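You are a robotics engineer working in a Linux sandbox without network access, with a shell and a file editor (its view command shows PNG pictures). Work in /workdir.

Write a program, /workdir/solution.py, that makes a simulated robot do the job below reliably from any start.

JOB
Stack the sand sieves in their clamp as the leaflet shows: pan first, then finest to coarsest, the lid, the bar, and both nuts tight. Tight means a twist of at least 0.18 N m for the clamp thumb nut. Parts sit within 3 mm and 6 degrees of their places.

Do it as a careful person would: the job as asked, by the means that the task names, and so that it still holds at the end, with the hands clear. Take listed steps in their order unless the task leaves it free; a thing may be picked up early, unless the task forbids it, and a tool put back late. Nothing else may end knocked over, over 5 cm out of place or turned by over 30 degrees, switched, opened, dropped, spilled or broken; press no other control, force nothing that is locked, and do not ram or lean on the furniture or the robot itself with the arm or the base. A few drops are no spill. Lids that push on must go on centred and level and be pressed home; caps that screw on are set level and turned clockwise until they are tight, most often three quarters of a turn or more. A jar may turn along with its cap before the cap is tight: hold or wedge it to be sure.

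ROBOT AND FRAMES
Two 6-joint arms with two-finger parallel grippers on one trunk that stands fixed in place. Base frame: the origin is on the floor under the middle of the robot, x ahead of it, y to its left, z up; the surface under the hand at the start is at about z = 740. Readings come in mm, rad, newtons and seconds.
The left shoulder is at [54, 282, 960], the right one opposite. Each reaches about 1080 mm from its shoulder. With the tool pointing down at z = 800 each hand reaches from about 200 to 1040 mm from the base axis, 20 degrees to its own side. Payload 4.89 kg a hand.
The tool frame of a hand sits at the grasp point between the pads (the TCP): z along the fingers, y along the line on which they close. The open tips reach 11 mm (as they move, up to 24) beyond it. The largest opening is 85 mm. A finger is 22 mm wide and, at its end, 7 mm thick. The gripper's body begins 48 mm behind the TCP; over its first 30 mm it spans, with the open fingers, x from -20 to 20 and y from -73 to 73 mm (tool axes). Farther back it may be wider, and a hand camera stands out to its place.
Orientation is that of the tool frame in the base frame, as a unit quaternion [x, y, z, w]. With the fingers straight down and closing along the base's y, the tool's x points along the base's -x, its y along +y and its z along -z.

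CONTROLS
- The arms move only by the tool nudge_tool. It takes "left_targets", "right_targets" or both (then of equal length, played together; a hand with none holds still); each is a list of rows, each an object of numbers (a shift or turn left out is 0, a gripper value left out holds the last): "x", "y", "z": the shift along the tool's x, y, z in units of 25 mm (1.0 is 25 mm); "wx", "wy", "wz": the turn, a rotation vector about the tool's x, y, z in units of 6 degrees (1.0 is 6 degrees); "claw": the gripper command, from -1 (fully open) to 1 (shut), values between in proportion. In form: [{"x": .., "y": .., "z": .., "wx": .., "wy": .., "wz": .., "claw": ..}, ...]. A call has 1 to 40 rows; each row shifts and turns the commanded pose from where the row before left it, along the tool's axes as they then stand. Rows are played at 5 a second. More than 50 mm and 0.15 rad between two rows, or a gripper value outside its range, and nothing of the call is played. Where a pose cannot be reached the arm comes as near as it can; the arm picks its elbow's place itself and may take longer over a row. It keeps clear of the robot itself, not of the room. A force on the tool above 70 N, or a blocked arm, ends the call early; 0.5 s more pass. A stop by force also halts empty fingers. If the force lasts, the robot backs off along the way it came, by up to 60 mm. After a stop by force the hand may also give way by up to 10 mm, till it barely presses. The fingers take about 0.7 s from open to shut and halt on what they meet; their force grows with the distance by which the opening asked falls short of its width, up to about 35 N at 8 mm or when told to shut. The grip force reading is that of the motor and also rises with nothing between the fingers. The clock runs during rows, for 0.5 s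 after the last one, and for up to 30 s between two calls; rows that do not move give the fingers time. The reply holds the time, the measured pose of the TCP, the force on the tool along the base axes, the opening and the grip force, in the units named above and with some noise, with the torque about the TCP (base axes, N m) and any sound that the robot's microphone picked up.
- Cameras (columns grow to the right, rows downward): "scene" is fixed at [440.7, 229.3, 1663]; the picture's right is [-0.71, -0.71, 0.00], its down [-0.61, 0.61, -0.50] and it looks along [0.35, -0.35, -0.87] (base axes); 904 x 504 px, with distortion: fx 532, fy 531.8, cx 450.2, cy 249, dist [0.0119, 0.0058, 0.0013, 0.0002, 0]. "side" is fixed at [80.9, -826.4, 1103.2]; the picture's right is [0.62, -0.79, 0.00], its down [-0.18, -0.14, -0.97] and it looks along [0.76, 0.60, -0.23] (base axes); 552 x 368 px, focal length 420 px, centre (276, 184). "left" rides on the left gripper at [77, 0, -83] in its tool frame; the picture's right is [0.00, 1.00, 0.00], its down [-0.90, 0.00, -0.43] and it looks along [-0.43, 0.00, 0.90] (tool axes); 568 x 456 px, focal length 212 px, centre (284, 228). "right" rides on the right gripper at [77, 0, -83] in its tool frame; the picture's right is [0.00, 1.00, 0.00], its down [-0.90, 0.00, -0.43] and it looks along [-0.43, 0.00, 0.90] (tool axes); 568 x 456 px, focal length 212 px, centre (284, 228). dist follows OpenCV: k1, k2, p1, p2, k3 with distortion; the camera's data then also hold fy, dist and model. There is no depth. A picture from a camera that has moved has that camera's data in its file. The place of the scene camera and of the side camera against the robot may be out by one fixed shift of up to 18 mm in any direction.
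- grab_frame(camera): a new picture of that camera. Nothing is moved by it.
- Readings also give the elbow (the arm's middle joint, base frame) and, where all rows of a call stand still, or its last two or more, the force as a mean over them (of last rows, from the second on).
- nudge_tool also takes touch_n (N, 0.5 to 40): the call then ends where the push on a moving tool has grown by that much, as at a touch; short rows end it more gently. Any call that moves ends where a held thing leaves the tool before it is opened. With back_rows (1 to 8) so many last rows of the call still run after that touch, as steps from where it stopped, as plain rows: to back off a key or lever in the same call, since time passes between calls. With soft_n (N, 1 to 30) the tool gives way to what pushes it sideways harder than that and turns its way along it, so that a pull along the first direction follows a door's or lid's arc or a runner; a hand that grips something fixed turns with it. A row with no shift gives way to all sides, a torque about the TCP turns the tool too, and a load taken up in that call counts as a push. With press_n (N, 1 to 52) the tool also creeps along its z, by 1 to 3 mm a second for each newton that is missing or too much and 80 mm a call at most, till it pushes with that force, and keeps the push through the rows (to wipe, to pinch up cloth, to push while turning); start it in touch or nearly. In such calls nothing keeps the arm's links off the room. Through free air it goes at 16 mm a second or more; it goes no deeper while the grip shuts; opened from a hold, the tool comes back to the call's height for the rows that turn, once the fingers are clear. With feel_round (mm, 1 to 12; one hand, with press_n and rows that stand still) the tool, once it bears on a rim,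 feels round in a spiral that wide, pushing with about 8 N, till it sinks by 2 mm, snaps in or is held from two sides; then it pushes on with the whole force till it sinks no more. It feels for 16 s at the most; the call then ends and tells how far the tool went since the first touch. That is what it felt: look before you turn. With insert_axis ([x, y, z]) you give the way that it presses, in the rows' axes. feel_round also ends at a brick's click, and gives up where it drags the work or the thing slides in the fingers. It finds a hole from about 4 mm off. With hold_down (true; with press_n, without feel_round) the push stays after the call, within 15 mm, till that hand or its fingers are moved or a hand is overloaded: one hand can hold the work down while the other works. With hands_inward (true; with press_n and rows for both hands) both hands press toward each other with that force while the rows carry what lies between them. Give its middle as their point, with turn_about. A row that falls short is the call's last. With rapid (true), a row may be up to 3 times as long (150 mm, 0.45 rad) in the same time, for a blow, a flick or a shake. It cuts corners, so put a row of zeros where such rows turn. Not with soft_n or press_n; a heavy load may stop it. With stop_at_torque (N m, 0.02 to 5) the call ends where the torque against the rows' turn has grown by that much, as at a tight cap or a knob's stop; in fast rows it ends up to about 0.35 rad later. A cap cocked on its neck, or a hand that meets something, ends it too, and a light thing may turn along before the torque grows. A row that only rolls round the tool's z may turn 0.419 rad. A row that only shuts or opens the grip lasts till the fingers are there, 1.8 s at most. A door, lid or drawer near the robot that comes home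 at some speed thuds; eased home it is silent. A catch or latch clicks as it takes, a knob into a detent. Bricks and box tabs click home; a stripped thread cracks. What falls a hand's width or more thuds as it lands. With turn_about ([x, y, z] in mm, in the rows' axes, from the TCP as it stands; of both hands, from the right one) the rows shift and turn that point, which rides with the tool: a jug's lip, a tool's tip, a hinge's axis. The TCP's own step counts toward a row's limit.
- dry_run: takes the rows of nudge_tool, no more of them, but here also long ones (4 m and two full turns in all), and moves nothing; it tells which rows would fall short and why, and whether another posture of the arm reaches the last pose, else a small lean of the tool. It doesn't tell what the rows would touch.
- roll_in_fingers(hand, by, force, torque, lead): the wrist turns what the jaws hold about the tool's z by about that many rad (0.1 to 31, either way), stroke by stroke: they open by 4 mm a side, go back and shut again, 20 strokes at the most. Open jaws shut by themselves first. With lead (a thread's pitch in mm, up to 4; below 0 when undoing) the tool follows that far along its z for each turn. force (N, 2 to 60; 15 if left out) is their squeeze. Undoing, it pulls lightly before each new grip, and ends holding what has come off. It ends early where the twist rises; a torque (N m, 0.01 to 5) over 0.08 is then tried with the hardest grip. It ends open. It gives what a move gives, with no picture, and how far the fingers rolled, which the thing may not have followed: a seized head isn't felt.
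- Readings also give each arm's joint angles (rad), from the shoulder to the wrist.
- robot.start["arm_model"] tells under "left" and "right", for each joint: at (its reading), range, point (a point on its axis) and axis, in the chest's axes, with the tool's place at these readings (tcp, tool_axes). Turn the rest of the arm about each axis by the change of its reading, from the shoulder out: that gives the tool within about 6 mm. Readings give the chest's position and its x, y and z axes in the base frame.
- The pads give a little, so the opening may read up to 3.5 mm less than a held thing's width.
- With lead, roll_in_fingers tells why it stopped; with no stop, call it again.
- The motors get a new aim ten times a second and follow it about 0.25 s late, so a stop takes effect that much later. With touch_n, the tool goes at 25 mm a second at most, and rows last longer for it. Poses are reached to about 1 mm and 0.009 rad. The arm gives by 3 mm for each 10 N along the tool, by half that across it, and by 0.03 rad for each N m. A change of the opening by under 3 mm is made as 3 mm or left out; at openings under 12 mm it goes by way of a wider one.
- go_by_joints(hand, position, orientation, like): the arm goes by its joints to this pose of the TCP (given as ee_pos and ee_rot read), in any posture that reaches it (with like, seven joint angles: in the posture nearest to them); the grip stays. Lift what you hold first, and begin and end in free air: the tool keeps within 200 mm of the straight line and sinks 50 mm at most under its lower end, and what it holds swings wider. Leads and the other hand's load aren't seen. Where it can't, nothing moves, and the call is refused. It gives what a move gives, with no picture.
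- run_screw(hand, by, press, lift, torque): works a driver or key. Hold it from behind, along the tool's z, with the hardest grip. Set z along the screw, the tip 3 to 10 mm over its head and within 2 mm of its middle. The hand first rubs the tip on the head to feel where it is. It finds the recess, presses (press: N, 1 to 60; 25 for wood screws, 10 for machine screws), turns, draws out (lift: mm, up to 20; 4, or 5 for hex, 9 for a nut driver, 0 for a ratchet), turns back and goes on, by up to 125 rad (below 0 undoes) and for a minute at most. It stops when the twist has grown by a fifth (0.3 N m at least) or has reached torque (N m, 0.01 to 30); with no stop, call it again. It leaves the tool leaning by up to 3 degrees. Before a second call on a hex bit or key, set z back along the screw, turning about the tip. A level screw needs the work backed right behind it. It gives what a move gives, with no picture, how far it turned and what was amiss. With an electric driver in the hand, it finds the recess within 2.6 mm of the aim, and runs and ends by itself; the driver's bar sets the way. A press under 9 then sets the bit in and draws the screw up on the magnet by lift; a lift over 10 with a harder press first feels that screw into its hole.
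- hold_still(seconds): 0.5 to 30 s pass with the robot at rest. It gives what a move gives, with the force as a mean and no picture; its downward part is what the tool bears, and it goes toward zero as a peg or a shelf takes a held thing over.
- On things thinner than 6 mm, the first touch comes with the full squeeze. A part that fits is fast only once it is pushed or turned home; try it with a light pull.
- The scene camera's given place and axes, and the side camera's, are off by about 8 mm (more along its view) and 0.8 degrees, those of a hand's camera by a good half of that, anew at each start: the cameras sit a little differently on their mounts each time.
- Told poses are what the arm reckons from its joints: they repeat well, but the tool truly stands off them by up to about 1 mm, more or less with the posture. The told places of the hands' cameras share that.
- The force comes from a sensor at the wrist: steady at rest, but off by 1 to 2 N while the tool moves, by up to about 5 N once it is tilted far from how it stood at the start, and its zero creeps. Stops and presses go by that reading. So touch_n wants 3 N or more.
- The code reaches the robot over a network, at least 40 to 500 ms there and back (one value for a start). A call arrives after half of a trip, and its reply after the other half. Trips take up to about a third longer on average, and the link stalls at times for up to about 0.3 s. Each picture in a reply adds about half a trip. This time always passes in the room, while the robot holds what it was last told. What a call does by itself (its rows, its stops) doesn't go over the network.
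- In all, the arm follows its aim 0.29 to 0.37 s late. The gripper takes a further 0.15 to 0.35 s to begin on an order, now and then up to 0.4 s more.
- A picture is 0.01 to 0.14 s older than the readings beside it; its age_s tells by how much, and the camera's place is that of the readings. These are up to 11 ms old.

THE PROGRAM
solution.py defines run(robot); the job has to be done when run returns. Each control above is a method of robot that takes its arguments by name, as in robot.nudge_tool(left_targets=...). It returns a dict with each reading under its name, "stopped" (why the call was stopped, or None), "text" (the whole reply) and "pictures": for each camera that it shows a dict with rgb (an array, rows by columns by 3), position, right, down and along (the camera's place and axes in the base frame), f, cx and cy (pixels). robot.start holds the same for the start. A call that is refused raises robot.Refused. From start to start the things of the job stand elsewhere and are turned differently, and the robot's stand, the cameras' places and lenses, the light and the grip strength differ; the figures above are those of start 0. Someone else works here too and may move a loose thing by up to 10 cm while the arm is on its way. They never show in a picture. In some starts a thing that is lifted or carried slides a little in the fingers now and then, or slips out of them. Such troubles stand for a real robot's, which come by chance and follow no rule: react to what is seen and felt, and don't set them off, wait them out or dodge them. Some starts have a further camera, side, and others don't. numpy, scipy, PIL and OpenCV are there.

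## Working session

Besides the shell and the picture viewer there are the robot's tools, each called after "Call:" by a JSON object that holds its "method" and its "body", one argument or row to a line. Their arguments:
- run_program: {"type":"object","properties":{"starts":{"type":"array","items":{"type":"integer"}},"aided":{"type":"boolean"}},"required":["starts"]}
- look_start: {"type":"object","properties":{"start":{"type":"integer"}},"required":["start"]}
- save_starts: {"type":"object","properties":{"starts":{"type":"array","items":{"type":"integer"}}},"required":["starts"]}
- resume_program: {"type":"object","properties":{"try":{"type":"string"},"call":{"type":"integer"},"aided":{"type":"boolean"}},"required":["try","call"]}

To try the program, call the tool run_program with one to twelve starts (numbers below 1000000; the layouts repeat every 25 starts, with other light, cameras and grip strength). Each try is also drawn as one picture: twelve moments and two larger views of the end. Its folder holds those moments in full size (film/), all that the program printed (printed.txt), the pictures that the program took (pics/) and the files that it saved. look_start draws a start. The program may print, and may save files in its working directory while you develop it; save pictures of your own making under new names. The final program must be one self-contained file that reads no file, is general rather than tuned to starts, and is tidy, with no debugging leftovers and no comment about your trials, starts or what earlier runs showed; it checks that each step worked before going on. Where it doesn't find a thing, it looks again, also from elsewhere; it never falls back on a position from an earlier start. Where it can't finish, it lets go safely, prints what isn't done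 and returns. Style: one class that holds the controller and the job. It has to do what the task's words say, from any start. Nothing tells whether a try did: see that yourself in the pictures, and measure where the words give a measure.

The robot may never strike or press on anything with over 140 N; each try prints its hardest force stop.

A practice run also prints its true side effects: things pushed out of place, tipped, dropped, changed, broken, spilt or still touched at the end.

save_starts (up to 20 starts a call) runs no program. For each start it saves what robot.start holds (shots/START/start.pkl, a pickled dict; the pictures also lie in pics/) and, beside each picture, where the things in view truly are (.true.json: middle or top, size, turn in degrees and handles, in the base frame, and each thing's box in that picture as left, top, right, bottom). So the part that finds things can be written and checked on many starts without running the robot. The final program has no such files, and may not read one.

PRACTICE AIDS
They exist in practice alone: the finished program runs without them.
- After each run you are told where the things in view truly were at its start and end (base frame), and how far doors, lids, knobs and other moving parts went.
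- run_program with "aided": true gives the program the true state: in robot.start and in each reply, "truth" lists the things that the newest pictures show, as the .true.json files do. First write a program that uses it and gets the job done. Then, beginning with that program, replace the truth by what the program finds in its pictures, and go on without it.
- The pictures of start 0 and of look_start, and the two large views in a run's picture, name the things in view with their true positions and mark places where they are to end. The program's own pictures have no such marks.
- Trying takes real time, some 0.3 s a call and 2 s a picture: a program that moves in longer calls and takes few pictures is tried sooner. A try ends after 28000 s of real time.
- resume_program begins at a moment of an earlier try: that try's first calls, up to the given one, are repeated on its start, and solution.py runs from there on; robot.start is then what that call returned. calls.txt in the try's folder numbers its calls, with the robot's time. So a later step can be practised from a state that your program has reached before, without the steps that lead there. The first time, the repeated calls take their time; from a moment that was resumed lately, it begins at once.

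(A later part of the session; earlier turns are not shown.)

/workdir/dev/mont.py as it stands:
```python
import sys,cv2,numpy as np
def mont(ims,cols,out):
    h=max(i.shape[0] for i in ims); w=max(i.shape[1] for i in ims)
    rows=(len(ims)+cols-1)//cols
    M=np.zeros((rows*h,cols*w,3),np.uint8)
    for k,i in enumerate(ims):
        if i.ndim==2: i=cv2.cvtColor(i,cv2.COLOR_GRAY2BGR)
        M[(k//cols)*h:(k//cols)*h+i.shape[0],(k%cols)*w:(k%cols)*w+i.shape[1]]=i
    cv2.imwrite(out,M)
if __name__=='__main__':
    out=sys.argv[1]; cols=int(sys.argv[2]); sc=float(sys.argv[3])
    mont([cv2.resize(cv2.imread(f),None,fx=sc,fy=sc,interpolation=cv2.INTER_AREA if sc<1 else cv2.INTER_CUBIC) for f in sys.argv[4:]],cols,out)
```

```bash
cd /workdir; cat > dev/summ2.py <<'E'
import pickle,json,glob,sys
for s in [0,25,1,26,2,27,6,31]:
    d=pickle.load(open(f'shots/{s}/start.pkl','rb'))
    print('==',s,list(d['pictures']), d['left_ee_pos'],d['right_ee_pos'],[ (c,p['rgb'].shape,p['f']) for c,p in d['pictures'].items()], d['pictures']['scene']['position'])
    T={}
    for f in glob.glob(f'shots/{s}/pics/*.true.json'):
        for t in json.load(open(f))['things']:
            T[(t['name'],tuple(t['centre']))]=t
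    print([(t['name'][:9],t['centre'][:2],t['yaw']) for k,t in sorted(T.items())])
E
python3 dev/summ2.py
```

```text
== 0 ['scene', 'right', 'left', 'side'] [666.1, 258.0, 995.6] [625.4, -382.8, 1059.2] [('scene', (504, 904, 3), 532.0), ('right', (456, 568, 3), 212.2), ('left', (456, 568, 3), 212.2), ('side', (368, 552, 3), 419.9)] [ 440.7  229.3 1663. ]
[('blue siev', [883.0, -27.0], 89.0), ('catch pan', [722.0, -262.0], 5.0), ('clamp bar', [977.0, -62.0], 85.0), ('clamp thu', [884.0, -390.0], 132.0), ('clamp thu', [915.0, 125.0], -102.0), ('green sie', [898.0, -658.0], 59.0), ('red sieve', [985.0, -386.0], 164.0), ('sieve cla', [865.0, -200.0], -90.0), ('sieve lid', [719.0, -80.0], 82.0), ('yellow si', [757.0, 136.0], -60.0)]
== 25 ['scene', 'right', 'left', 'side'] [541.7, 146.3, 1045.4] [655.1, -265.0, 1021.1] [('scene', (504, 904, 3), 573.2), ('right', (456, 568, 3), 212.2), ('left', (456, 568, 3), 212.2), ('side', (368, 552, 3), 505.5)] [ 681.2  547.3 1379.4]
[('blue siev', [883.0, -27.0], 89.0), ('catch pan', [722.0, -262.0], 5.0), ('clamp bar', [977.0, -62.0], 85.0), ('clamp thu', [884.0, -390.0], 132.0), ('clamp thu', [915.0, 125.0], -102.0), ('green sie', [898.0, -658.0], 59.0), ('red sieve', [985.0, -386.0], 164.0), ('sieve cla', [865.0, -200.0], -90.0), ('sieve lid', [719.0, -80.0], 82.0), ('yellow si', [757.0, 136.0], -60.0)]
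== 1 ['scene', 'right', 'left', 'side'] [612.1, 433.6, 1060.5] [545.1, -131.3, 1038.3] [('scene', (504, 904, 3), 603.6), ('right', (456, 568, 3), 212.2), ('left', (456, 568, 3), 212.2), ('side', (368, 552, 3), 505.5)] [ 456.1  421.6 1705.1]
[('blue siev', [836.0, 312.0], -176.0), ('catch pan', [662.0, -342.0], -72.0), ('clamp bar', [808.0, 85.0], -95.0), ('clamp thu', [623.0, 244.0], 79.0), ('clamp thu', [763.0, -273.0], 58.0), ('green sie', [753.0, -526.0], -38.0), ('red sieve', [925.0, -328.0], 124.0), ('sieve cla', [863.0, -125.0], 23.0), ('sieve lid', [916.0, 167.0], 14.0), ('yellow si', [659.0, 103.0], -45.0)]
== 26 ['scene', 'right', 'left', 'side'] [663.2, 402.9, 1032.8] [534.8, -170.1, 1023.8] [('scene', (504, 904, 3), 605.1), ('right', (456, 568, 3), 212.2), ('left', (456, 568, 3), 212.2), ('side', (368, 552, 3), 458.8)] [ 400.7  360.9 1685.5]
[('blue siev', [836.0, 312.0], -176.0), ('catch pan', [662.0, -342.0], -72.0), ('clamp bar', [808.0, 85.0], -95.0), ('clamp thu', [623.0, 244.0], 79.0), ('clamp thu', [763.0, -273.0], 58.0), ('green sie', [753.0, -526.0], -38.0), ('red sieve', [925.0, -328.0], 124.0), ('sieve cla', [863.0, -125.0], 23.0), ('sieve lid', [916.0, 167.0], 14.0), ('yellow si', [659.0, 103.0], -45.0)]
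== 2 ['scene', 'right', 'left', 'side'] [669.0, 307.5, 1008.6] [527.1, -190.7, 986.2] [('scene', (504, 904, 3), 554.5), ('right', (456, 568, 3), 212.2), ('left', (456, 568, 3), 212.2), ('side', (368, 552, 3), 505.5)] [ 626.5  325.2 1715.9]
[('blue siev', [913.0, 197.0], -162.0), ('catch pan', [758.0, -610.0], -46.0), ('clamp bar', [672.0, -364.0], 97.0), ('clamp thu', [801.0, 233.0], 3.0), ('clamp thu', [890.0, -522.0], -17.0), ('green sie', [785.0, -406.0], -178.0), ('red sieve', [966.0, -666.0], -166.0), ('sieve cla', [855.0, -223.0], 0.0), ('sieve lid', [756.0, -5.0], 124.0), ('yellow si', [908.0, -16.0], 88.0)]
== 27 ['scene', 'right', 'left', 'side'] [618.9, 196.9, 1042.9] [602.9, -318.0, 1035.4] [('scene', (504, 904, 3), 546.2), ('right', (456, 568, 3), 212.2), ('left', (456, 568, 3), 212.2), ('side', (368, 552, 3), 505.5)] [ 725.3  580.5 1444.5]
[('blue siev', [913.0, 197.0], -162.0), ('catch pan', [758.0, -610.0], -46.0), ('clamp bar', [672.0, -364.0], 97.0), ('clamp thu', [801.0, 233.0], 3.0), ('clamp thu', [890.0, -522.0], -17.0), ('green sie', [785.0, -406.0], -178.0), ('red sieve', [966.0, -666.0], -166.0), ('sieve cla', [855.0, -223.0], 0.0), ('sieve lid', [756.0, -5.0], 124.0), ('yellow si', [908.0, -16.0], 88.0)]
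== 6 ['scene', 'right', 'left', 'side'] [585.9, 214.3, 1024.3] [577.8, -285.6, 1004.6] [('scene', (504, 904, 3), 676.8), ('right', (456, 568, 3), 212.2), ('left', (456, 568, 3), 212.2), ('side', (368, 552, 3), 505.5)] [ 528.9  360.8 1735.5]
[('blue siev', [898.0, 67.0], -56.0), ('catch pan', [744.0, -404.0], 80.0), ('clamp bar', [696.0, -182.0], -110.0), ('clamp thu', [768.0, -7.0], 169.0), ('clamp thu', [842.0, -554.0], 31.0), ('green sie', [735.0, -586.0], 112.0), ('red sieve', [911.0, -369.0], -145.0), ('sieve cla', [888.0, -162.0], 131.0), ('sieve lid', [1063.0, 209.0], 31.0), ('yellow si', [713.0, 95.0], 99.0)]
== 31 ['scene', 'right', 'left', 'side'] [660.3, 283.9, 983.3] [535.6, -167.5, 1019.5] [('scene', (504, 904, 3), 676.8), ('right', (456, 568, 3), 212.2), ('left', (456, 568, 3), 212.2), ('side', (368, 552, 3), 438.2)] [ 689.8  398.5 1745.6]
[('blue siev', [898.0, 67.0], -56.0), ('catch pan', [744.0, -404.0], 80.0), ('clamp bar', [696.0, -182.0], -110.0), ('clamp thu', [768.0, -7.0], 169.0), ('clamp thu', [842.0, -554.0], 31.0), ('green sie', [735.0, -586.0], 112.0), ('red sieve', [911.0, -369.0], -145.0), ('sieve cla', [888.0, -162.0], 131.0), ('sieve lid', [1063.0, 209.0], 31.0), ('yellow si', [713.0, 95.0], 99.0)]
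```

View /workdir/runs/003_start0/pics/000_scene.png

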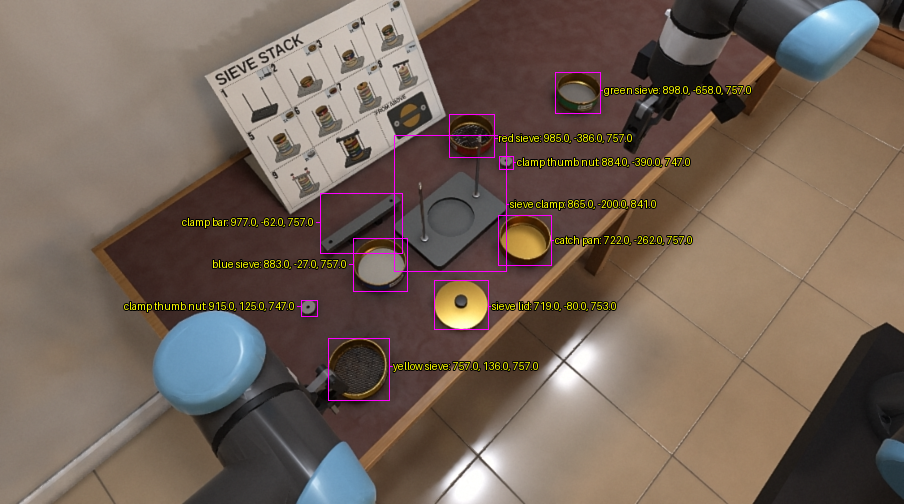

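```bash
cd /workdir; cat > dev/base0.py <<'E'
import numpy as np, pickle, time, os
from scipy.spatial.transform import Rotation as Rot
def Rz(a): return Rot.from_rotvec([0,0,a]).as_matrix()
def Ry(a): return Rot.from_rotvec([0,a,0]).as_matrix()
def Rx(a): return Rot.from_rotvec([a,0,0]).as_matrix()
DOWN=np.diag([-1.,1,-1])
def tool(yaw=0,lean=0,side=0):
    return Rz(np.radians(yaw))@Ry(-np.radians(lean))@Rx(np.radians(side))@DOWN
class B:
    def __init__(s,robot):
        s.r=robot; s.last=robot.start; s.n=0; s.log=[]
    def pose(s,h):
        return np.array(s.last[h+'_ee_pos'],float),Rot.from_quat(s.last[h+'_ee_rot']).as_matrix()
    def call(s,name,**k):
        t=time.time()
        r=getattr(s.r,name)(**k)
        if 'left_ee_pos' in r: s.last=r
        s.dt=time.time()-t
        return r
    def show(s,h,tag=''):
        r=s.last
        print(tag,'t',r['t'],'pos',r[h+'_ee_pos'],'F',r[h+'_ft_force'],'T',r[h+'_ft_torque'],'gap',r[h+'_finger_gap'],r[h+'_grip_force'],'stop',r['stopped'],list(r.get('pictures',{})),'%.1fs'%s.dt,[l for l in r['text'].split('\n') if not l.startswith(('left_','right_','chest','t:'))])
    def rows(s,h,p,R=None,step=40,ang=0.13,claw=None):
        p0,R0=s.pose(h)
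        if R is None: R=R0
        p=np.array(p,float)
        w=Rot.from_matrix(R0.T@R).as_rotvec()
        n=int(max(1,np.ceil(np.linalg.norm(p-p0)/step),np.ceil(np.linalg.norm(w)/ang)))
        out=[];Rc=R0
        for i in range(n):
            d=Rc.T@(p-p0)/n/25; ww=np.degrees(w/n)/6
            row=dict(x=d[0],y=d[1],z=d[2],wx=ww[0],wy=ww[1],wz=ww[2])
            if claw is not None: row['claw']=claw
            out.append({k:float(v) for k,v in row.items()}); Rc=Rc@Rot.from_rotvec(w/n).as_matrix()
        return out
    def move(s,h,p,R=None,step=40,claw=None,ang=0.13,**k):
        rows=s.rows(h,p,R,step,ang,claw=claw)
        for i in range(0,len(rows),40):
            r=s.call('nudge_tool',**{h+'_targets':rows[i:i+40]},**k)
            if r['stopped']: break
        s.show(h,'move %s'%np.round(p,1))
        return r
    def grip(s,h,gap):
        r=s.call('nudge_tool',**{h+'_targets':[{'claw':float(np.clip(1-2*gap/85,-1,1))},{},{}]}); s.show(h,'grip %s'%gap); return r
    def pic(s,cam,tag=''):
        r=s.call('grab_frame',camera=cam)
        d=dict(r['pictures'][cam]); d['tag']=tag; d['cam']=cam
        d['read']={k:v for k,v in s.last.items() if k.startswith(('left_','right_'))}
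        d['truth']=r.get('truth')
        pickle.dump(d,open('p%03d.pkl'%s.n,'wb')); s.n+=1
        print('pic',s.n-1,cam,tag,'%.1fs'%s.dt)
        return r
E
cat dev/base0.py > solution.py; cat >> solution.py <<'E'
def run(robot):
    b=B(robot); h='right'
    print(os.getcwd(), os.cpu_count())
    print(robot.start.get('truth'))
    r=b.move(h,[700,-300,1050],tool())
    print(r.keys()); print(r['text'])
    r=b.pic(h); print(r.keys()); print(r['text']); print(r.get('truth'))
    r=robot.dry_run(right_targets=b.rows(h,[1000,-150,950],tool(),step=100)); print(r)
    b.move(h,[850,-200,1000],tool(0,-20)); b.pic(h)
    b.move(h,[865,-200,1000],tool(0,0)); b.pic(h)
    b.move(h,[1000,-200,1000],tool(0,25)); b.pic(h,'leaflet')
    b.move(h,[760,-200,1000],tool(0,0))
    b.move(h,[760,-200,830],tool(0,20)); b.pic(h)
    b.move(h,[722,-262,810],tool(0,0)); b.pic(h)
    b.move(h,[640,-262,800],tool(0,30)); b.pic(h)
    b.move(h,[640,-262,775],tool(0,50)); b.pic(h)
    b.move(h,[640,-80,775],tool(0,50)); b.pic(h)
    b.move(h,[640,-80,850],tool(0,0))
    b.move(h,[720,-80,810],tool(0,0)); b.pic(h)
    b.move(h,[700,-400,860],tool(0,0))
    b.move(h,[884,-400,860],tool(0,0))
    b.move(h,[890,-390,790],tool(0,0)); b.pic(h)
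    b.move(h,[830,-400,790],tool(0,20)); b.pic(h)
    b.move(h,[820,-658,790],tool(0,20)); b.pic(h)
    b.move(h,[820,-658,850],tool(0,0))
    b.move(h,[898,-658,820],tool(0,0)); b.pic(h)
    b.move(h,[700,-500,1000],tool(0,0))
    h='left'
    b.move(h,[900,60,900],tool(-30,25)); b.pic(h)
    b.move(h,[940,0,840],tool(-30,30)); b.pic(h)
E
```

```text
(no output)
```

Call:
{"method": "run_program", "body": {
  "starts": [0],
  "aided": true
}}

```text
start 0: the program ran to its end; ended at 43 s after 39 calls; force stops 0; side effects: none; picture: runs/004_start0/film.png
truly, at the start (base frame, mm): sieve clamp middle [865.0, -200.0, 841.0], turned -90.0 degrees; catch pan middle [722.0, -262.0, 757.0], turned 5.0 degrees; blue sieve middle [883.0, -27.0, 757.0], turned 89.0 degrees; green sieve middle [898.0, -658.0, 757.0], turned 59.0 degrees; yellow sieve middle [757.0, 136.0, 757.0], turned -60.0 degrees; red sieve middle [985.0, -386.0, 757.0], turned 164.0 degrees; sieve lid middle [719.0, -80.0, 753.0], turned 82.0 degrees; clamp bar middle [977.0, -62.0, 757.0], turned 85.0 degrees; clamp thumb nut middle [915.0, 125.0, 747.0], turned -102.0 degrees; clamp thumb nut middle [884.0, -390.0, 747.0], turned 132.0 degrees
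truly, at the end (base frame, mm): sieve clamp middle [865.0, -200.0, 841.0], turned -90.0 degrees; catch pan middle [722.0, -262.0, 757.0], turned 5.0 degrees; blue sieve middle [883.0, -27.0, 757.0], turned 89.0 degrees; green sieve middle [898.0, -658.0, 757.0], turned 59.0 degrees; yellow sieve middle [757.0, 136.0, 757.0], turned -60.0 degrees; red sieve middle [985.0, -386.0, 757.0], turned 164.0 degrees; sieve lid middle [719.0, -80.0, 753.0], turned 82.0 degrees; clamp bar middle [977.0, -62.0, 757.0], turned 85.0 degrees; clamp thumb nut middle [915.0, 125.0, 747.0], turned -102.0 degrees; clamp thumb nut middle [884.0, -390.0, 747.0], turned 132.0 degrees; sieve leaflet middle [1190.0, -197.0, 873.0], turned -95.0 degrees
6]"]
pic 8 right  0.4s
move [640 -80 850] t 22.4 pos [640.3, -80.4, 850.6] F [0.4, -0.2, 0.0] T [0.04, 0.04, 0.0] gap 85.2 0.1 stop None [] 1.0s ["right joints allow a turn about the tool's z of: [2.618, -3.316]"]
move [720 -80 810] t 23.8 pos [719.8, -80.3, 809.9] F [-0.1, -0.2, 0.1] T [0.03, -0.01, 0.01] gap 85.2 0.0 stop None [] 0.6s ["right joints allow a turn about the tool's z of: [2.618, -3.316]"]
pic 9 right  0.7s
move [ 700 -400  860] t 26.5 pos [698.7, -399.6, 861.0] F [-0.2, 0.0, -0.3] T [0.0, -0.01, 0.0] gap 85.2 0.1 stop None [] 1.3s ["right joints allow a turn about the tool's z of: [3.142, -2.793]"]
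move [ 884 -400  860] t 28.3 pos [884.5, -400.4, 858.7] F [-0.2, -0.4, -0.1] T [0.06, -0.03, -0.01] gap 85.2 0.2 stop None [] 0.9s ["right joints allow a turn about the tool's z of: [3.142, -2.793]"]
move [ 890 -390  790] t 29.4 pos [890.0, -389.9, 790.1] F [0.1, 0.0, 0.2] T [0.01, 0.01, 0.01] gap 85.2 0.1 stop None [] 0.6s ["right joints allow a turn about the tool's z of: [3.142, -2.793]"]
pic 10 right  0.8s
move [ 830 -400  790] t 31.0 pos [829.5, -400.3, 790.1] F [0.3, 0.5, 0.2] T [-0.07, 0.05, -0.03] gap 85.2 0.0 stop None [] 0.7s ["right joints allow a turn about the tool's z of: [3.142, -2.793]"]
pic 11 right  0.5s
move [ 820 -658  790] t 33.4 pos [820.4, -658.7, 789.7] F [-0.1, 0.7, -0.4] T [-0.11, -0.02, -0.07] gap 85.2 0.1 stop None [] 1.2s ["right joints allow a turn about the tool's z of: [3.491, -2.443]"]
pic 12 right  0.5s
move [ 820 -658  850] t 34.9 pos [820.2, -657.2, 849.4] F [0.2, -0.1, -0.6] T [0.03, 0.03, 0.01] gap 85.2 0.1 stop None [] 0.8s ["right joints allow a turn about the tool's z of: [3.491, -2.443]"]
move [ 898 -658  820] t 36.4 pos [897.5, -657.5, 819.6] F [-0.3, 0.0, 0.0] T [-0.02, -0.06, 0.01] gap 85.2 0.0 stop None [] 1.1s ["right joints allow a turn about the tool's z of: [3.491, -2.618]"]
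pic 13 right  0.5s
move [ 700 -500 1000] t 39.0 pos [700.2, -499.6, 999.1] F [-0.2, -0.4, 0.2] T [0.07, -0.03, -0.02] gap 85.2 0.0 stop None [] 1.3s ["right joints allow a turn about the tool's z of: [3.316, -2.618]"]
move [900  60 900] t 41.6 pos [899.4, 59.3, 900.3] F [0.4, 1.0, 0.1] T [-0.16, 0.06, -0.07] gap 85.2 0.1 stop None [] 1.4s ["left joints allow a turn about the tool's z of: [2.793, -3.316]"]
pic 14 left  0.8s
move [940   0 840] t 43.1 pos [939.9, 0.5, 840.4] F [0.6, 0.3, 0.3] T [-0.07, 0.1, -0.05] gap 85.2 0.1 stop None [] 0.7s ["left joints allow a turn about the tool's z of: [2.793, -3.142]"]
pic 15 left  0.5s
```

```bash
cd /workdir; ls runs/004_start0 runs/004_start0/*/; head -c 7000 runs/004_start0/printed.txt | cut -c1-900; head runs/004_start0/calls.txt | cut -c1-200
```

```text
runs/004_start0:
calls.txt
film
film.png
p000.pkl
p001.pkl
p002.pkl
p003.pkl
p004.pkl
p005.pkl
p006.pkl
p007.pkl
p008.pkl
p009.pkl
p010.pkl
p011.pkl
p012.pkl
p013.pkl
p014.pkl
p015.pkl
pics
printed.txt
solution.py

runs/004_start0/film/:
00_0s.png
01_7s.png
02_7s.png
03_13s.png
04_18s.png
05_24s.png
06_24s.png
07_29s.png
08_35s.png
09_42s.png
10_42s.png
11_43s.png

runs/004_start0/pics/:
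000_left.json
000_left.png
000_right.json
000_right.png
000_scene.json
000_scene.png
000_side.json
000_side.png
002_right.json
002_right.png
005_right.json
005_right.png
008_right.json
008_right.png
010_right.json
010_right.png
014_right.json
014_right.png
016_right.json
016_right.png
018_right.json
018_right.png
020_right.json
020_right.png
023_right.json
023_right.png
027_right.json
027_right.png
032_right.json
032_right.png
034_right.json
034_right.png
036_right.json
036_right.png
040_right.json
040_right.png
044_left.json
044_left.png
046_left.json
046_left.png
/workdir/runs/004_start0 2
[{'name': 'sieve clamp', 'centre': [865.0, -200.0, 841.0], 'size': [200.0, 136.0, 202.0], 'yaw': -90.0, 'tilt': 0, 'foot_top_z': [740.0, 942.0]}, {'name': 'catch pan', 'centre': [722.0, -262.0, 757.0], 'size': [102.0, 102.0, 34.0], 'yaw': 5.0, 'tilt': 0, 'foot_top_z': [740.0, 774.0]}, {'name': 'blue sieve', 'centre': [883.0, -27.0, 757.0], 'size': [102.0, 102.0, 34.0], 'yaw': 89.0, 'tilt': 0, 'foot_top_z': [740.0, 774.0]}, {'name': 'green sieve', 'centre': [898.0, -658.0, 757.0], 'size': [102.0, 102.0, 34.0], 'yaw': 59.0, 'tilt': 0, 'foot_top_z': [740.0, 774.0]}, {'name': 'yellow sieve', 'centre': [757.0, 136.0, 757.0], 'size': [102.0, 102.0, 34.0], 'yaw': -60.0, 'tilt': 0, 'foot_top_z': [740.0, 774.0]}, {'name': 'red sieve', 'centre': [985.0, -386.0, 757.0], 'size': [102.0, 102.0, 34.0], 'yaw': 164.0, 'tilt': 0, 'foot_top_z': [740.0, 774.0]}, {'name': 'sieve lid', 'centre': [719.0, -80.
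move [ 700 -300 1050] t 2.2 pos [699.4, -300.5, 1050.1] F [0.0, 0.0, -0.4] T [0.0, 0.01, 0.0] gap 85.2 0.0 stop None [] 1.0s ["right joints allow a turn about the tool's z of: [2.967, -2.967]"]
dict_keys(['stopped', 'text', 't', 'left_ee_pos', 'left_ee_rot', 'left_ft_force', 'left_ft_torque', 'left_finger_gap', 'left_grip_force', 'left_joint angles', 'left_elbow', 'right_ee_pos', 'right_ee_rot', 'right_ft_force', 'right_ft_torque', 'right_finger_gap', 'right_grip_force', 'right_joint angles', 'right_elbow', "right joints allow a turn about the tool's z of", 'chest position', 'chest axes', 'truth', 'pictures'])
t: 2.2
left_ee_pos: [665.9, 257.9, 995.7]
left_ee_rot: [0.001, 1.0, 0.0, 0.0]
left_ft_force: [0.4, 0.3, 0.1]
left_ft_torque: [-0.04, 0.05, -0.01]
left_finger_gap: 85.2
left_grip_force: 0.1
left_joint angles: [0.045, 0.337, 0.0, 1.553, 1.89, 1.571, 0.045]
left_elbow: [200.1, 407.0, 1361.0]
right_ee_pos: [699.4, -300.5, 1050.1]
right_ee_rot: [0.001, 1.0, -0.001, 0.001]
right_ft_force: [0.0, 0.0, -0.4]
right_ft_torque: [0.0, 0.01, 0.0]
right_finger_gap: 85.2
right_grip_force: 0.0
right_joint angles: [-0.021, 0.36, 0.0, 1.379, 1.74, 1.573, -0.021]
right_elbow: [210.0, -416.0, 1358.0]
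right joints allow a turn about the tool's z of: [2.967, -2.967]
chest position: [0.0, 0.1, 960.1]
chest axes: [[1.0, 0.0, 0.0], [0.0, 1.0, 0.0], [0.0, 0.0, 1.0]]
pic 0 right  0.5s
dict_keys(['stopped', 'text', 'taken', 'truth', 'pictures'])
taken
[{'name': 'sieve clamp', 'centre': [865.0, -200.0, 841.0], 'size': [200.0, 136.0, 202.0], 'yaw': -90.0, 'tilt': 0, 'foot_top_z': [740.0, 942.0]}, {'name': 'catch pan', 'centre': [722.0, -262.0, 757.0], 'size': [102.0, 102.0, 34.0], 'yaw': 5.0, 'tilt': 0, 'foot_top_z': [740.0, 774.0]}, {'name': 'blue sieve', 'centre': [883.0, -27.0, 757.0], 'size': [102.0, 102.0, 34.0], 'yaw': 89.0, 'tilt': 0, 'foot_top_z': [740.0, 774.0]}, {'name': 'green sieve', 'centre': [898.0, -658.0, 757.0], 'size': [102.0, 102.0, 34.0], 'yaw': 59.0, 'tilt': 0, 'foot_top_z': [740.0, 774.0]}, {'name': 'yellow sieve', 'centre': [757.0, 136.0, 757.0], 'size': [102.0, 102.0, 34.0], 'yaw': -60.0, 'tilt': 0, 'foot_top_z': [740.0, 774.0]}, {'name': 'red sieve', 'centre': [985.0, -386.0, 757.0], 'size': [102.0, 102.0, 34.0], 'yaw': 164.0, 'tilt': 0, 'foot_top_z': [740.0, 774.0]}, {'name': 'sieve lid', 'centre': [719.0, -80.
{'stopped': None, 'text': 'right hand would fall short: row 3, 4 (row 3: joint 3 at its end (1 is at the shoulder); short by 10.0 mm and 0.0 rad; no clear posture reaches the last pose from here)', 'right hand would fall short': 'row 3, 4 (row 3: joint 3 at its end (1 is at the shoulder); short by 10.0 mm and 0.0 rad; no clear posture reaches the last pose from here)', 'truth': [{'name': 'sieve clamp', 'centre': [865.0, -200.0, 841.0], 'size': [200.0, 136.0, 202.0], 'yaw': -90.0, 'tilt': 0, 'foot_top_z': [740.0, 942.0]}, {'name': 'catch pan', 'centre': [722.0, -262.0, 757.0], 'size': [102.0, 102.0, 34.0], 'yaw': 5.0, 'tilt': 0, 'foot_top_z': [740.0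, 774.0]}, {'name': 'blue sieve', 'centre': [883.0, -27.0, 757.0], 'size': [102.0, 102.0, 34.0], 'yaw': 89.0, 'tilt': 0, 'foot_top_z': [740.0, 774.0]}, {'name': 'green sieve', 'centre': [898.0, -658.0, 757.0], 'size': [102.0, 102.0, 34.0], 'yaw
move [ 850 -200 1000] t 4.6 pos [827.1, -214.0, 1007.2] F [0.4, -1.1, -0.3] T [0.18, 0.08, -0.03] gap 85.2 0.2 stop None [] 1.0s ['right hand out of reach, approached as far as the arm can: row 5 (row 5: joint 3 at its end (1 is at the shoulder); short by 28.0 mm and 0.052 rad)', "right joints allow a turn about the tool's z of: [2.967, -2.967]"]
pic 1 right  0.5s
move [ 865 -200 1000] t 7.0 pos [865.9, -199.7, 1000.0] F [-0.1, -0.5, -0.3] T [0.07, -0.01, 0.0] gap 85.2 0.1 stop None [] 1.1s ["right joints allow a turn about the tool's z of: [2.967, -3.142]"]
pic 2 right  0.8s
move [1000 -200 1000] t 9.0 pos [1000.0, -199.6, 1000.0] F [-0.2, 0.1, -0.8] T [-0.08, -0.1, -0.03] gap 85.2 0.0 stop None [] 0.9s ["right joints allow a turn about the tool's z of: [2.967, -3.142]"]
pic 3 right leaflet 0.4s
move [ 760 -200 1000] t 11.4 pos 
1 2.2 s nudge_tool
2 2.3 s grab_frame
3 2.5 s dry_run
4 4.6 s nudge_tool
5 4.7 s grab_frame
6 7.0 s nudge_tool
7 7.2 s grab_frame
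8 9.0 s nudge_tool
9 9.2 s grab_frame
10 11.4 s nudge_tool
```

```bash
cd /workdir; P=runs/004_start0/pics; python3 dev/mont.py pics/m1.png 3 1 $P/{008,010,014,016,018,020,023,027,032}_right.png;  python3 dev/mont.py pics/m2.png 3 1 $P/{034,036,040,002}_right.png $P/04[46]_left.png
```

```text
(no output)
```

View /workdir/pics/m1.png

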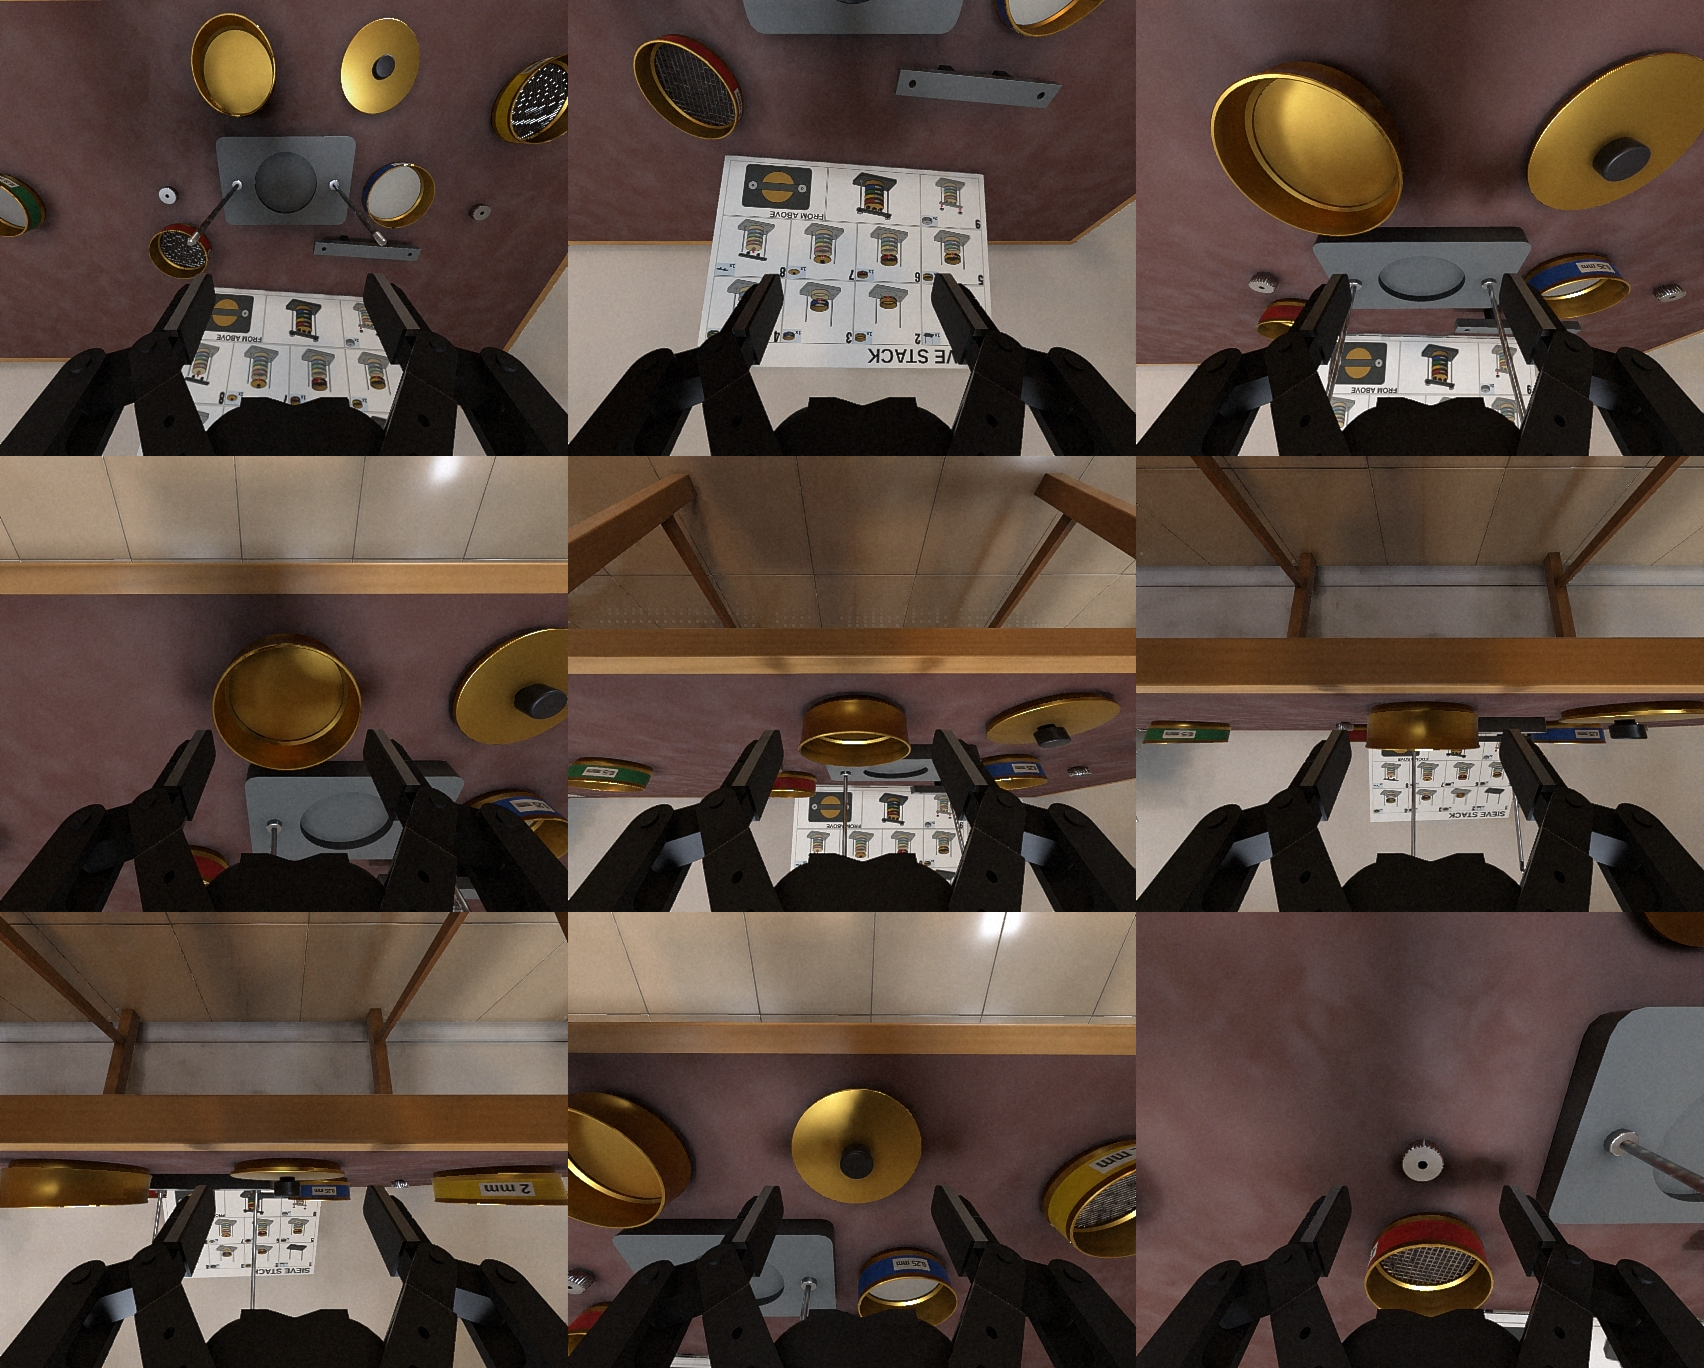

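View /workdir/pics/m2.png

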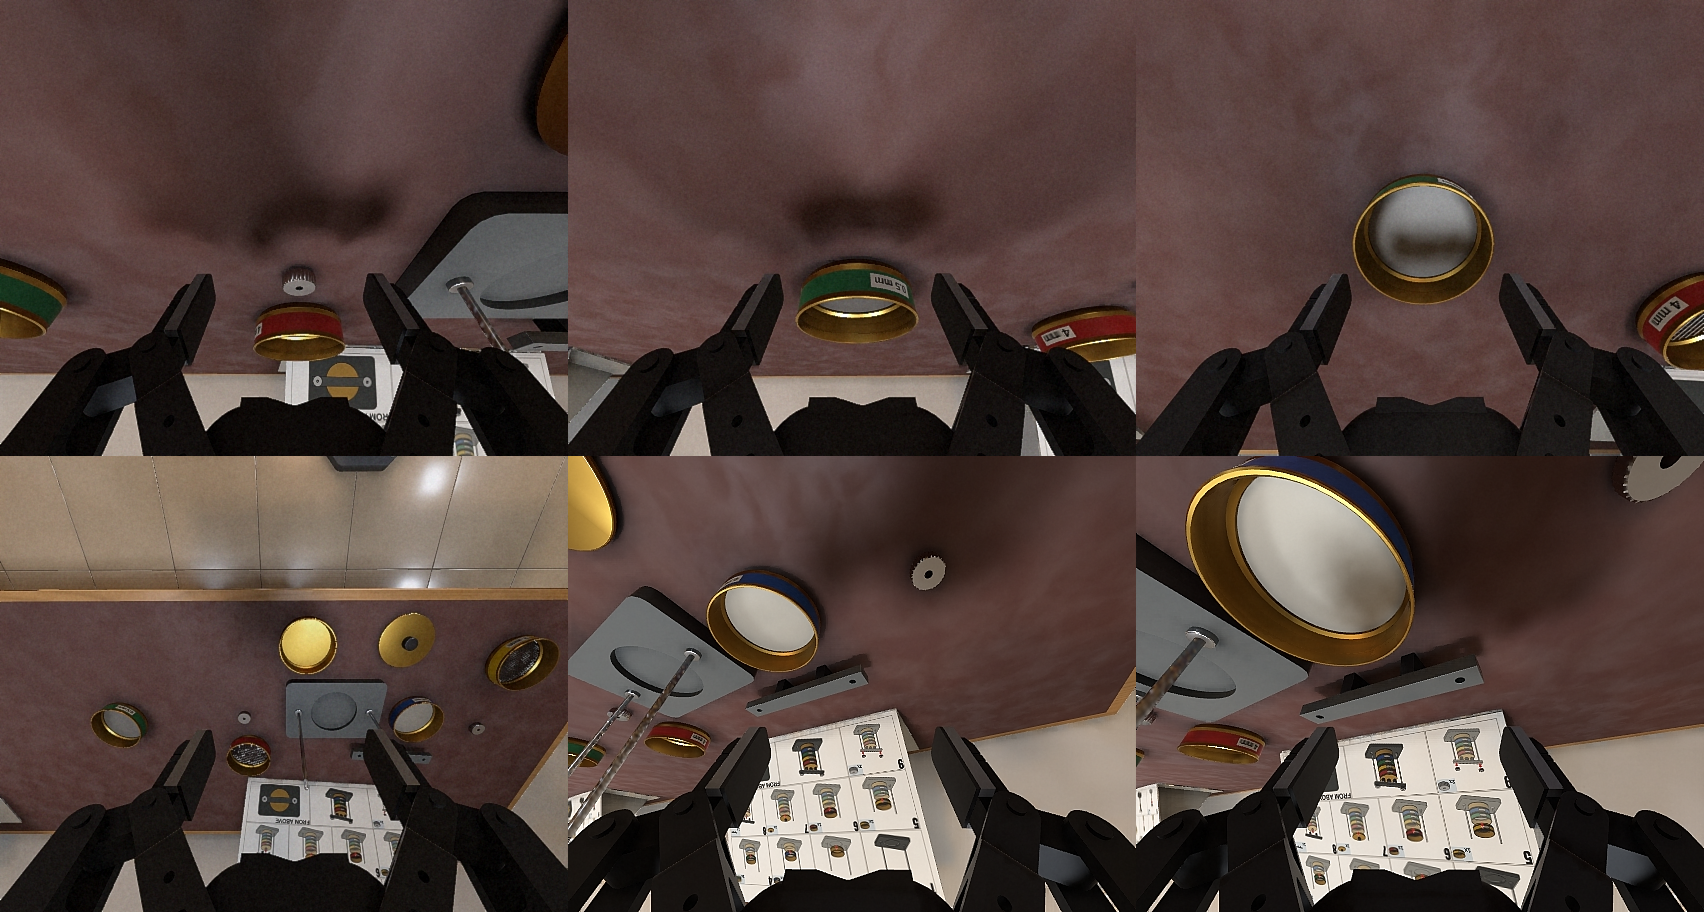

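```bash
cd /workdir; cat > dev/crop.py <<'E'
import sys,cv2
sys.path.insert(0,'/workdir/dev')
from mont import mont
# out cols size  file:x,y,w ...
out=sys.argv[1]; cols=int(sys.argv[2]); S=int(sys.argv[3]); ims=[]
for a in sys.argv[4:]:
    f,b=a.split(':'); x,y,w=map(int,b.split(','))
    i=cv2.getRectSubPix(cv2.imread(f),(w,w*3//4),(x-.5*(1-w%2),y-.5*(1-(w*3//4)%2)))
    ims.append(cv2.resize(i,(S,S*3//4),interpolation=cv2.INTER_CUBIC))
mont(ims,cols,out)
E
P=runs/004_start0/pics; python3 dev/crop.py pics/c.png 3 600 $P/008_right.png:360,220,80 $P/020_right.png:286,270,140 $P/023_right.png:288,265,130 $P/032_right.png:286,250,72 $P/034_right.png:298,280,60 $P/046_left.png:255,230,200 $P/016_right.png:288,245,200 $P/014_right.png:288,270,230 $P/036_right.png:288,300,140
```

```text
(no output)
```

View /workdir/pics/c.png

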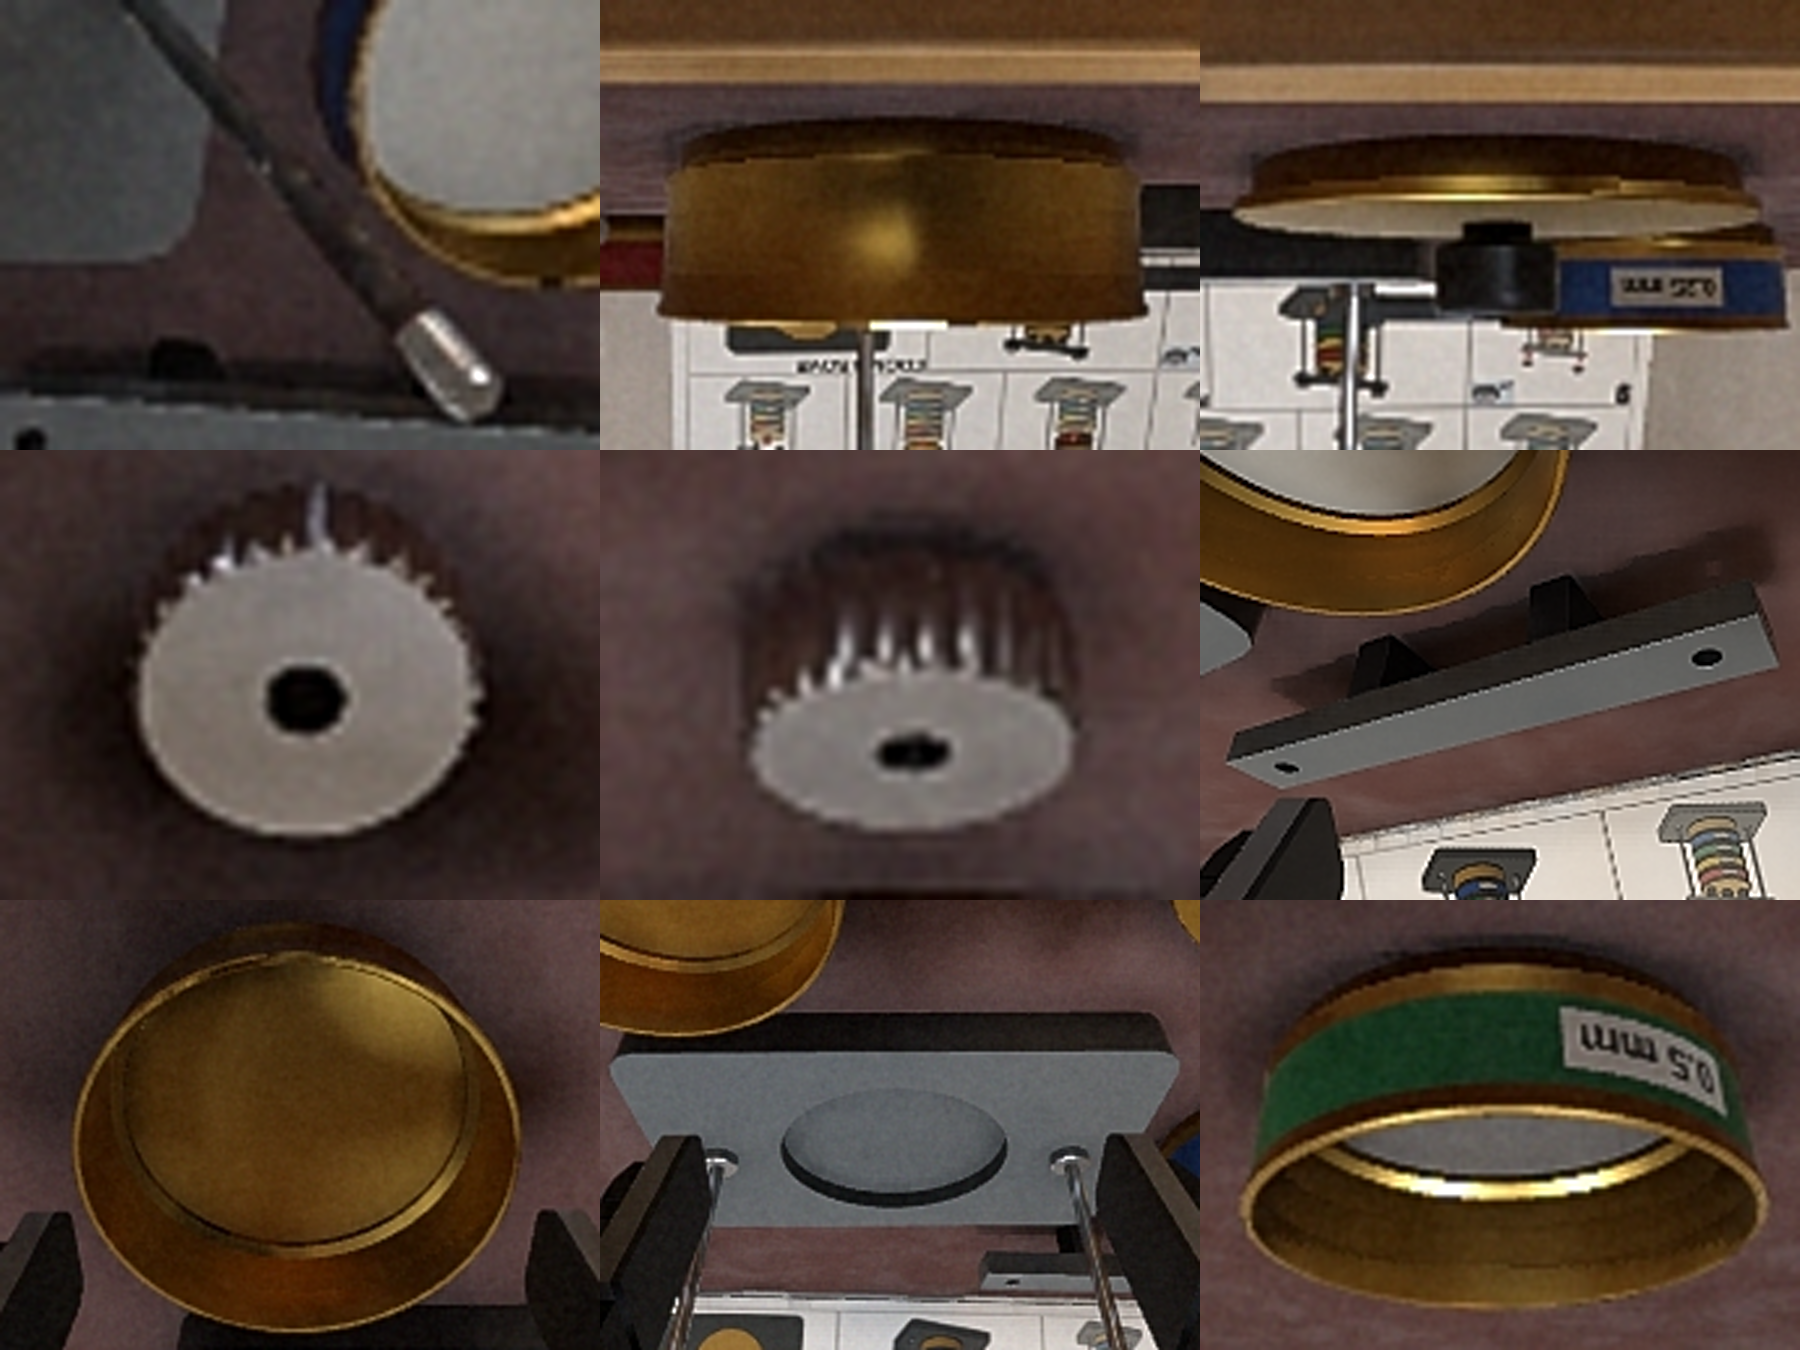

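```bash
cd /workdir; sed -i "s/if not l.startswith(('left_','right_','chest','t:'))/if not l.startswith(('left_','right_','chest','t:','right joints','left joints'))/" dev/base0.py; cat dev/base0.py > solution.py; cat >> solution.py <<'E'
def run(robot):
    b=B(robot); h='right'
    b.move('right',[650,-150,1000],tool())
    b.move('left',[650,150,1150],tool(-90,65))
    b.pic('left')
    b.grip(h,3)
    b.move('right',[650,-150,1000],tool(90)); b.pic('left')
    b.move('right',[650,-150,1000],tool(0))
    b.grip(h,28)
    b.move('right',[650,-150,1000],tool(-90)); b.pic('left')
    b.move('left',[650,300,1050],tool(0,0))
    b.move(h,[750,-500,800],tool())
    for i in range(3): b.move(h,[750,-500,800],tool()); print(b.last['right_ee_rot'])
    for i in range(5):
        b.call('nudge_tool',right_targets=[{'x':0.3/25}]); b.show(h,'step')
    for i in range(3):
        b.call('nudge_tool',right_targets=[{}]); b.show(h,'zero'); print(b.last['right_ee_rot'])
        p=b.pic(h)['pictures'][h]; print(p['position'],p['right'],p['down'],p['along'])
    for g in [85,45,36,28,20,12,0]:
        b.grip(h,g)
        b.move(h,[750,-500,772],tool())
        b.pic(h,'gap %s'%g)
        b.move(h,[750,-500,745],tool(),step=1,touch_n=3)
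        b.call('hold_still',seconds=0.5); b.show(h,'hold')
        if g: b.move(h,[750,-500,790],tool())
    b.call('nudge_tool',right_targets=[{'z':3/25}]); b.show(h,'push')
    for i in range(4):
        b.call('nudge_tool',right_targets=[{},{}]); b.show(h,'zero')
    b.move(h,[750,-500,790],tool())
    b.grip(h,85)
    b.move(h,[750,-400,1000],tool())
    b.move(h,[1000,-200,1030],tool(0,25))
    b.move(h,[1075,-200,960],tool(0,50)); b.pic(h,'leaflet')
    b.move(h,[1000,-200,1030],tool(0,25))
E
```

```text
(no output)
```

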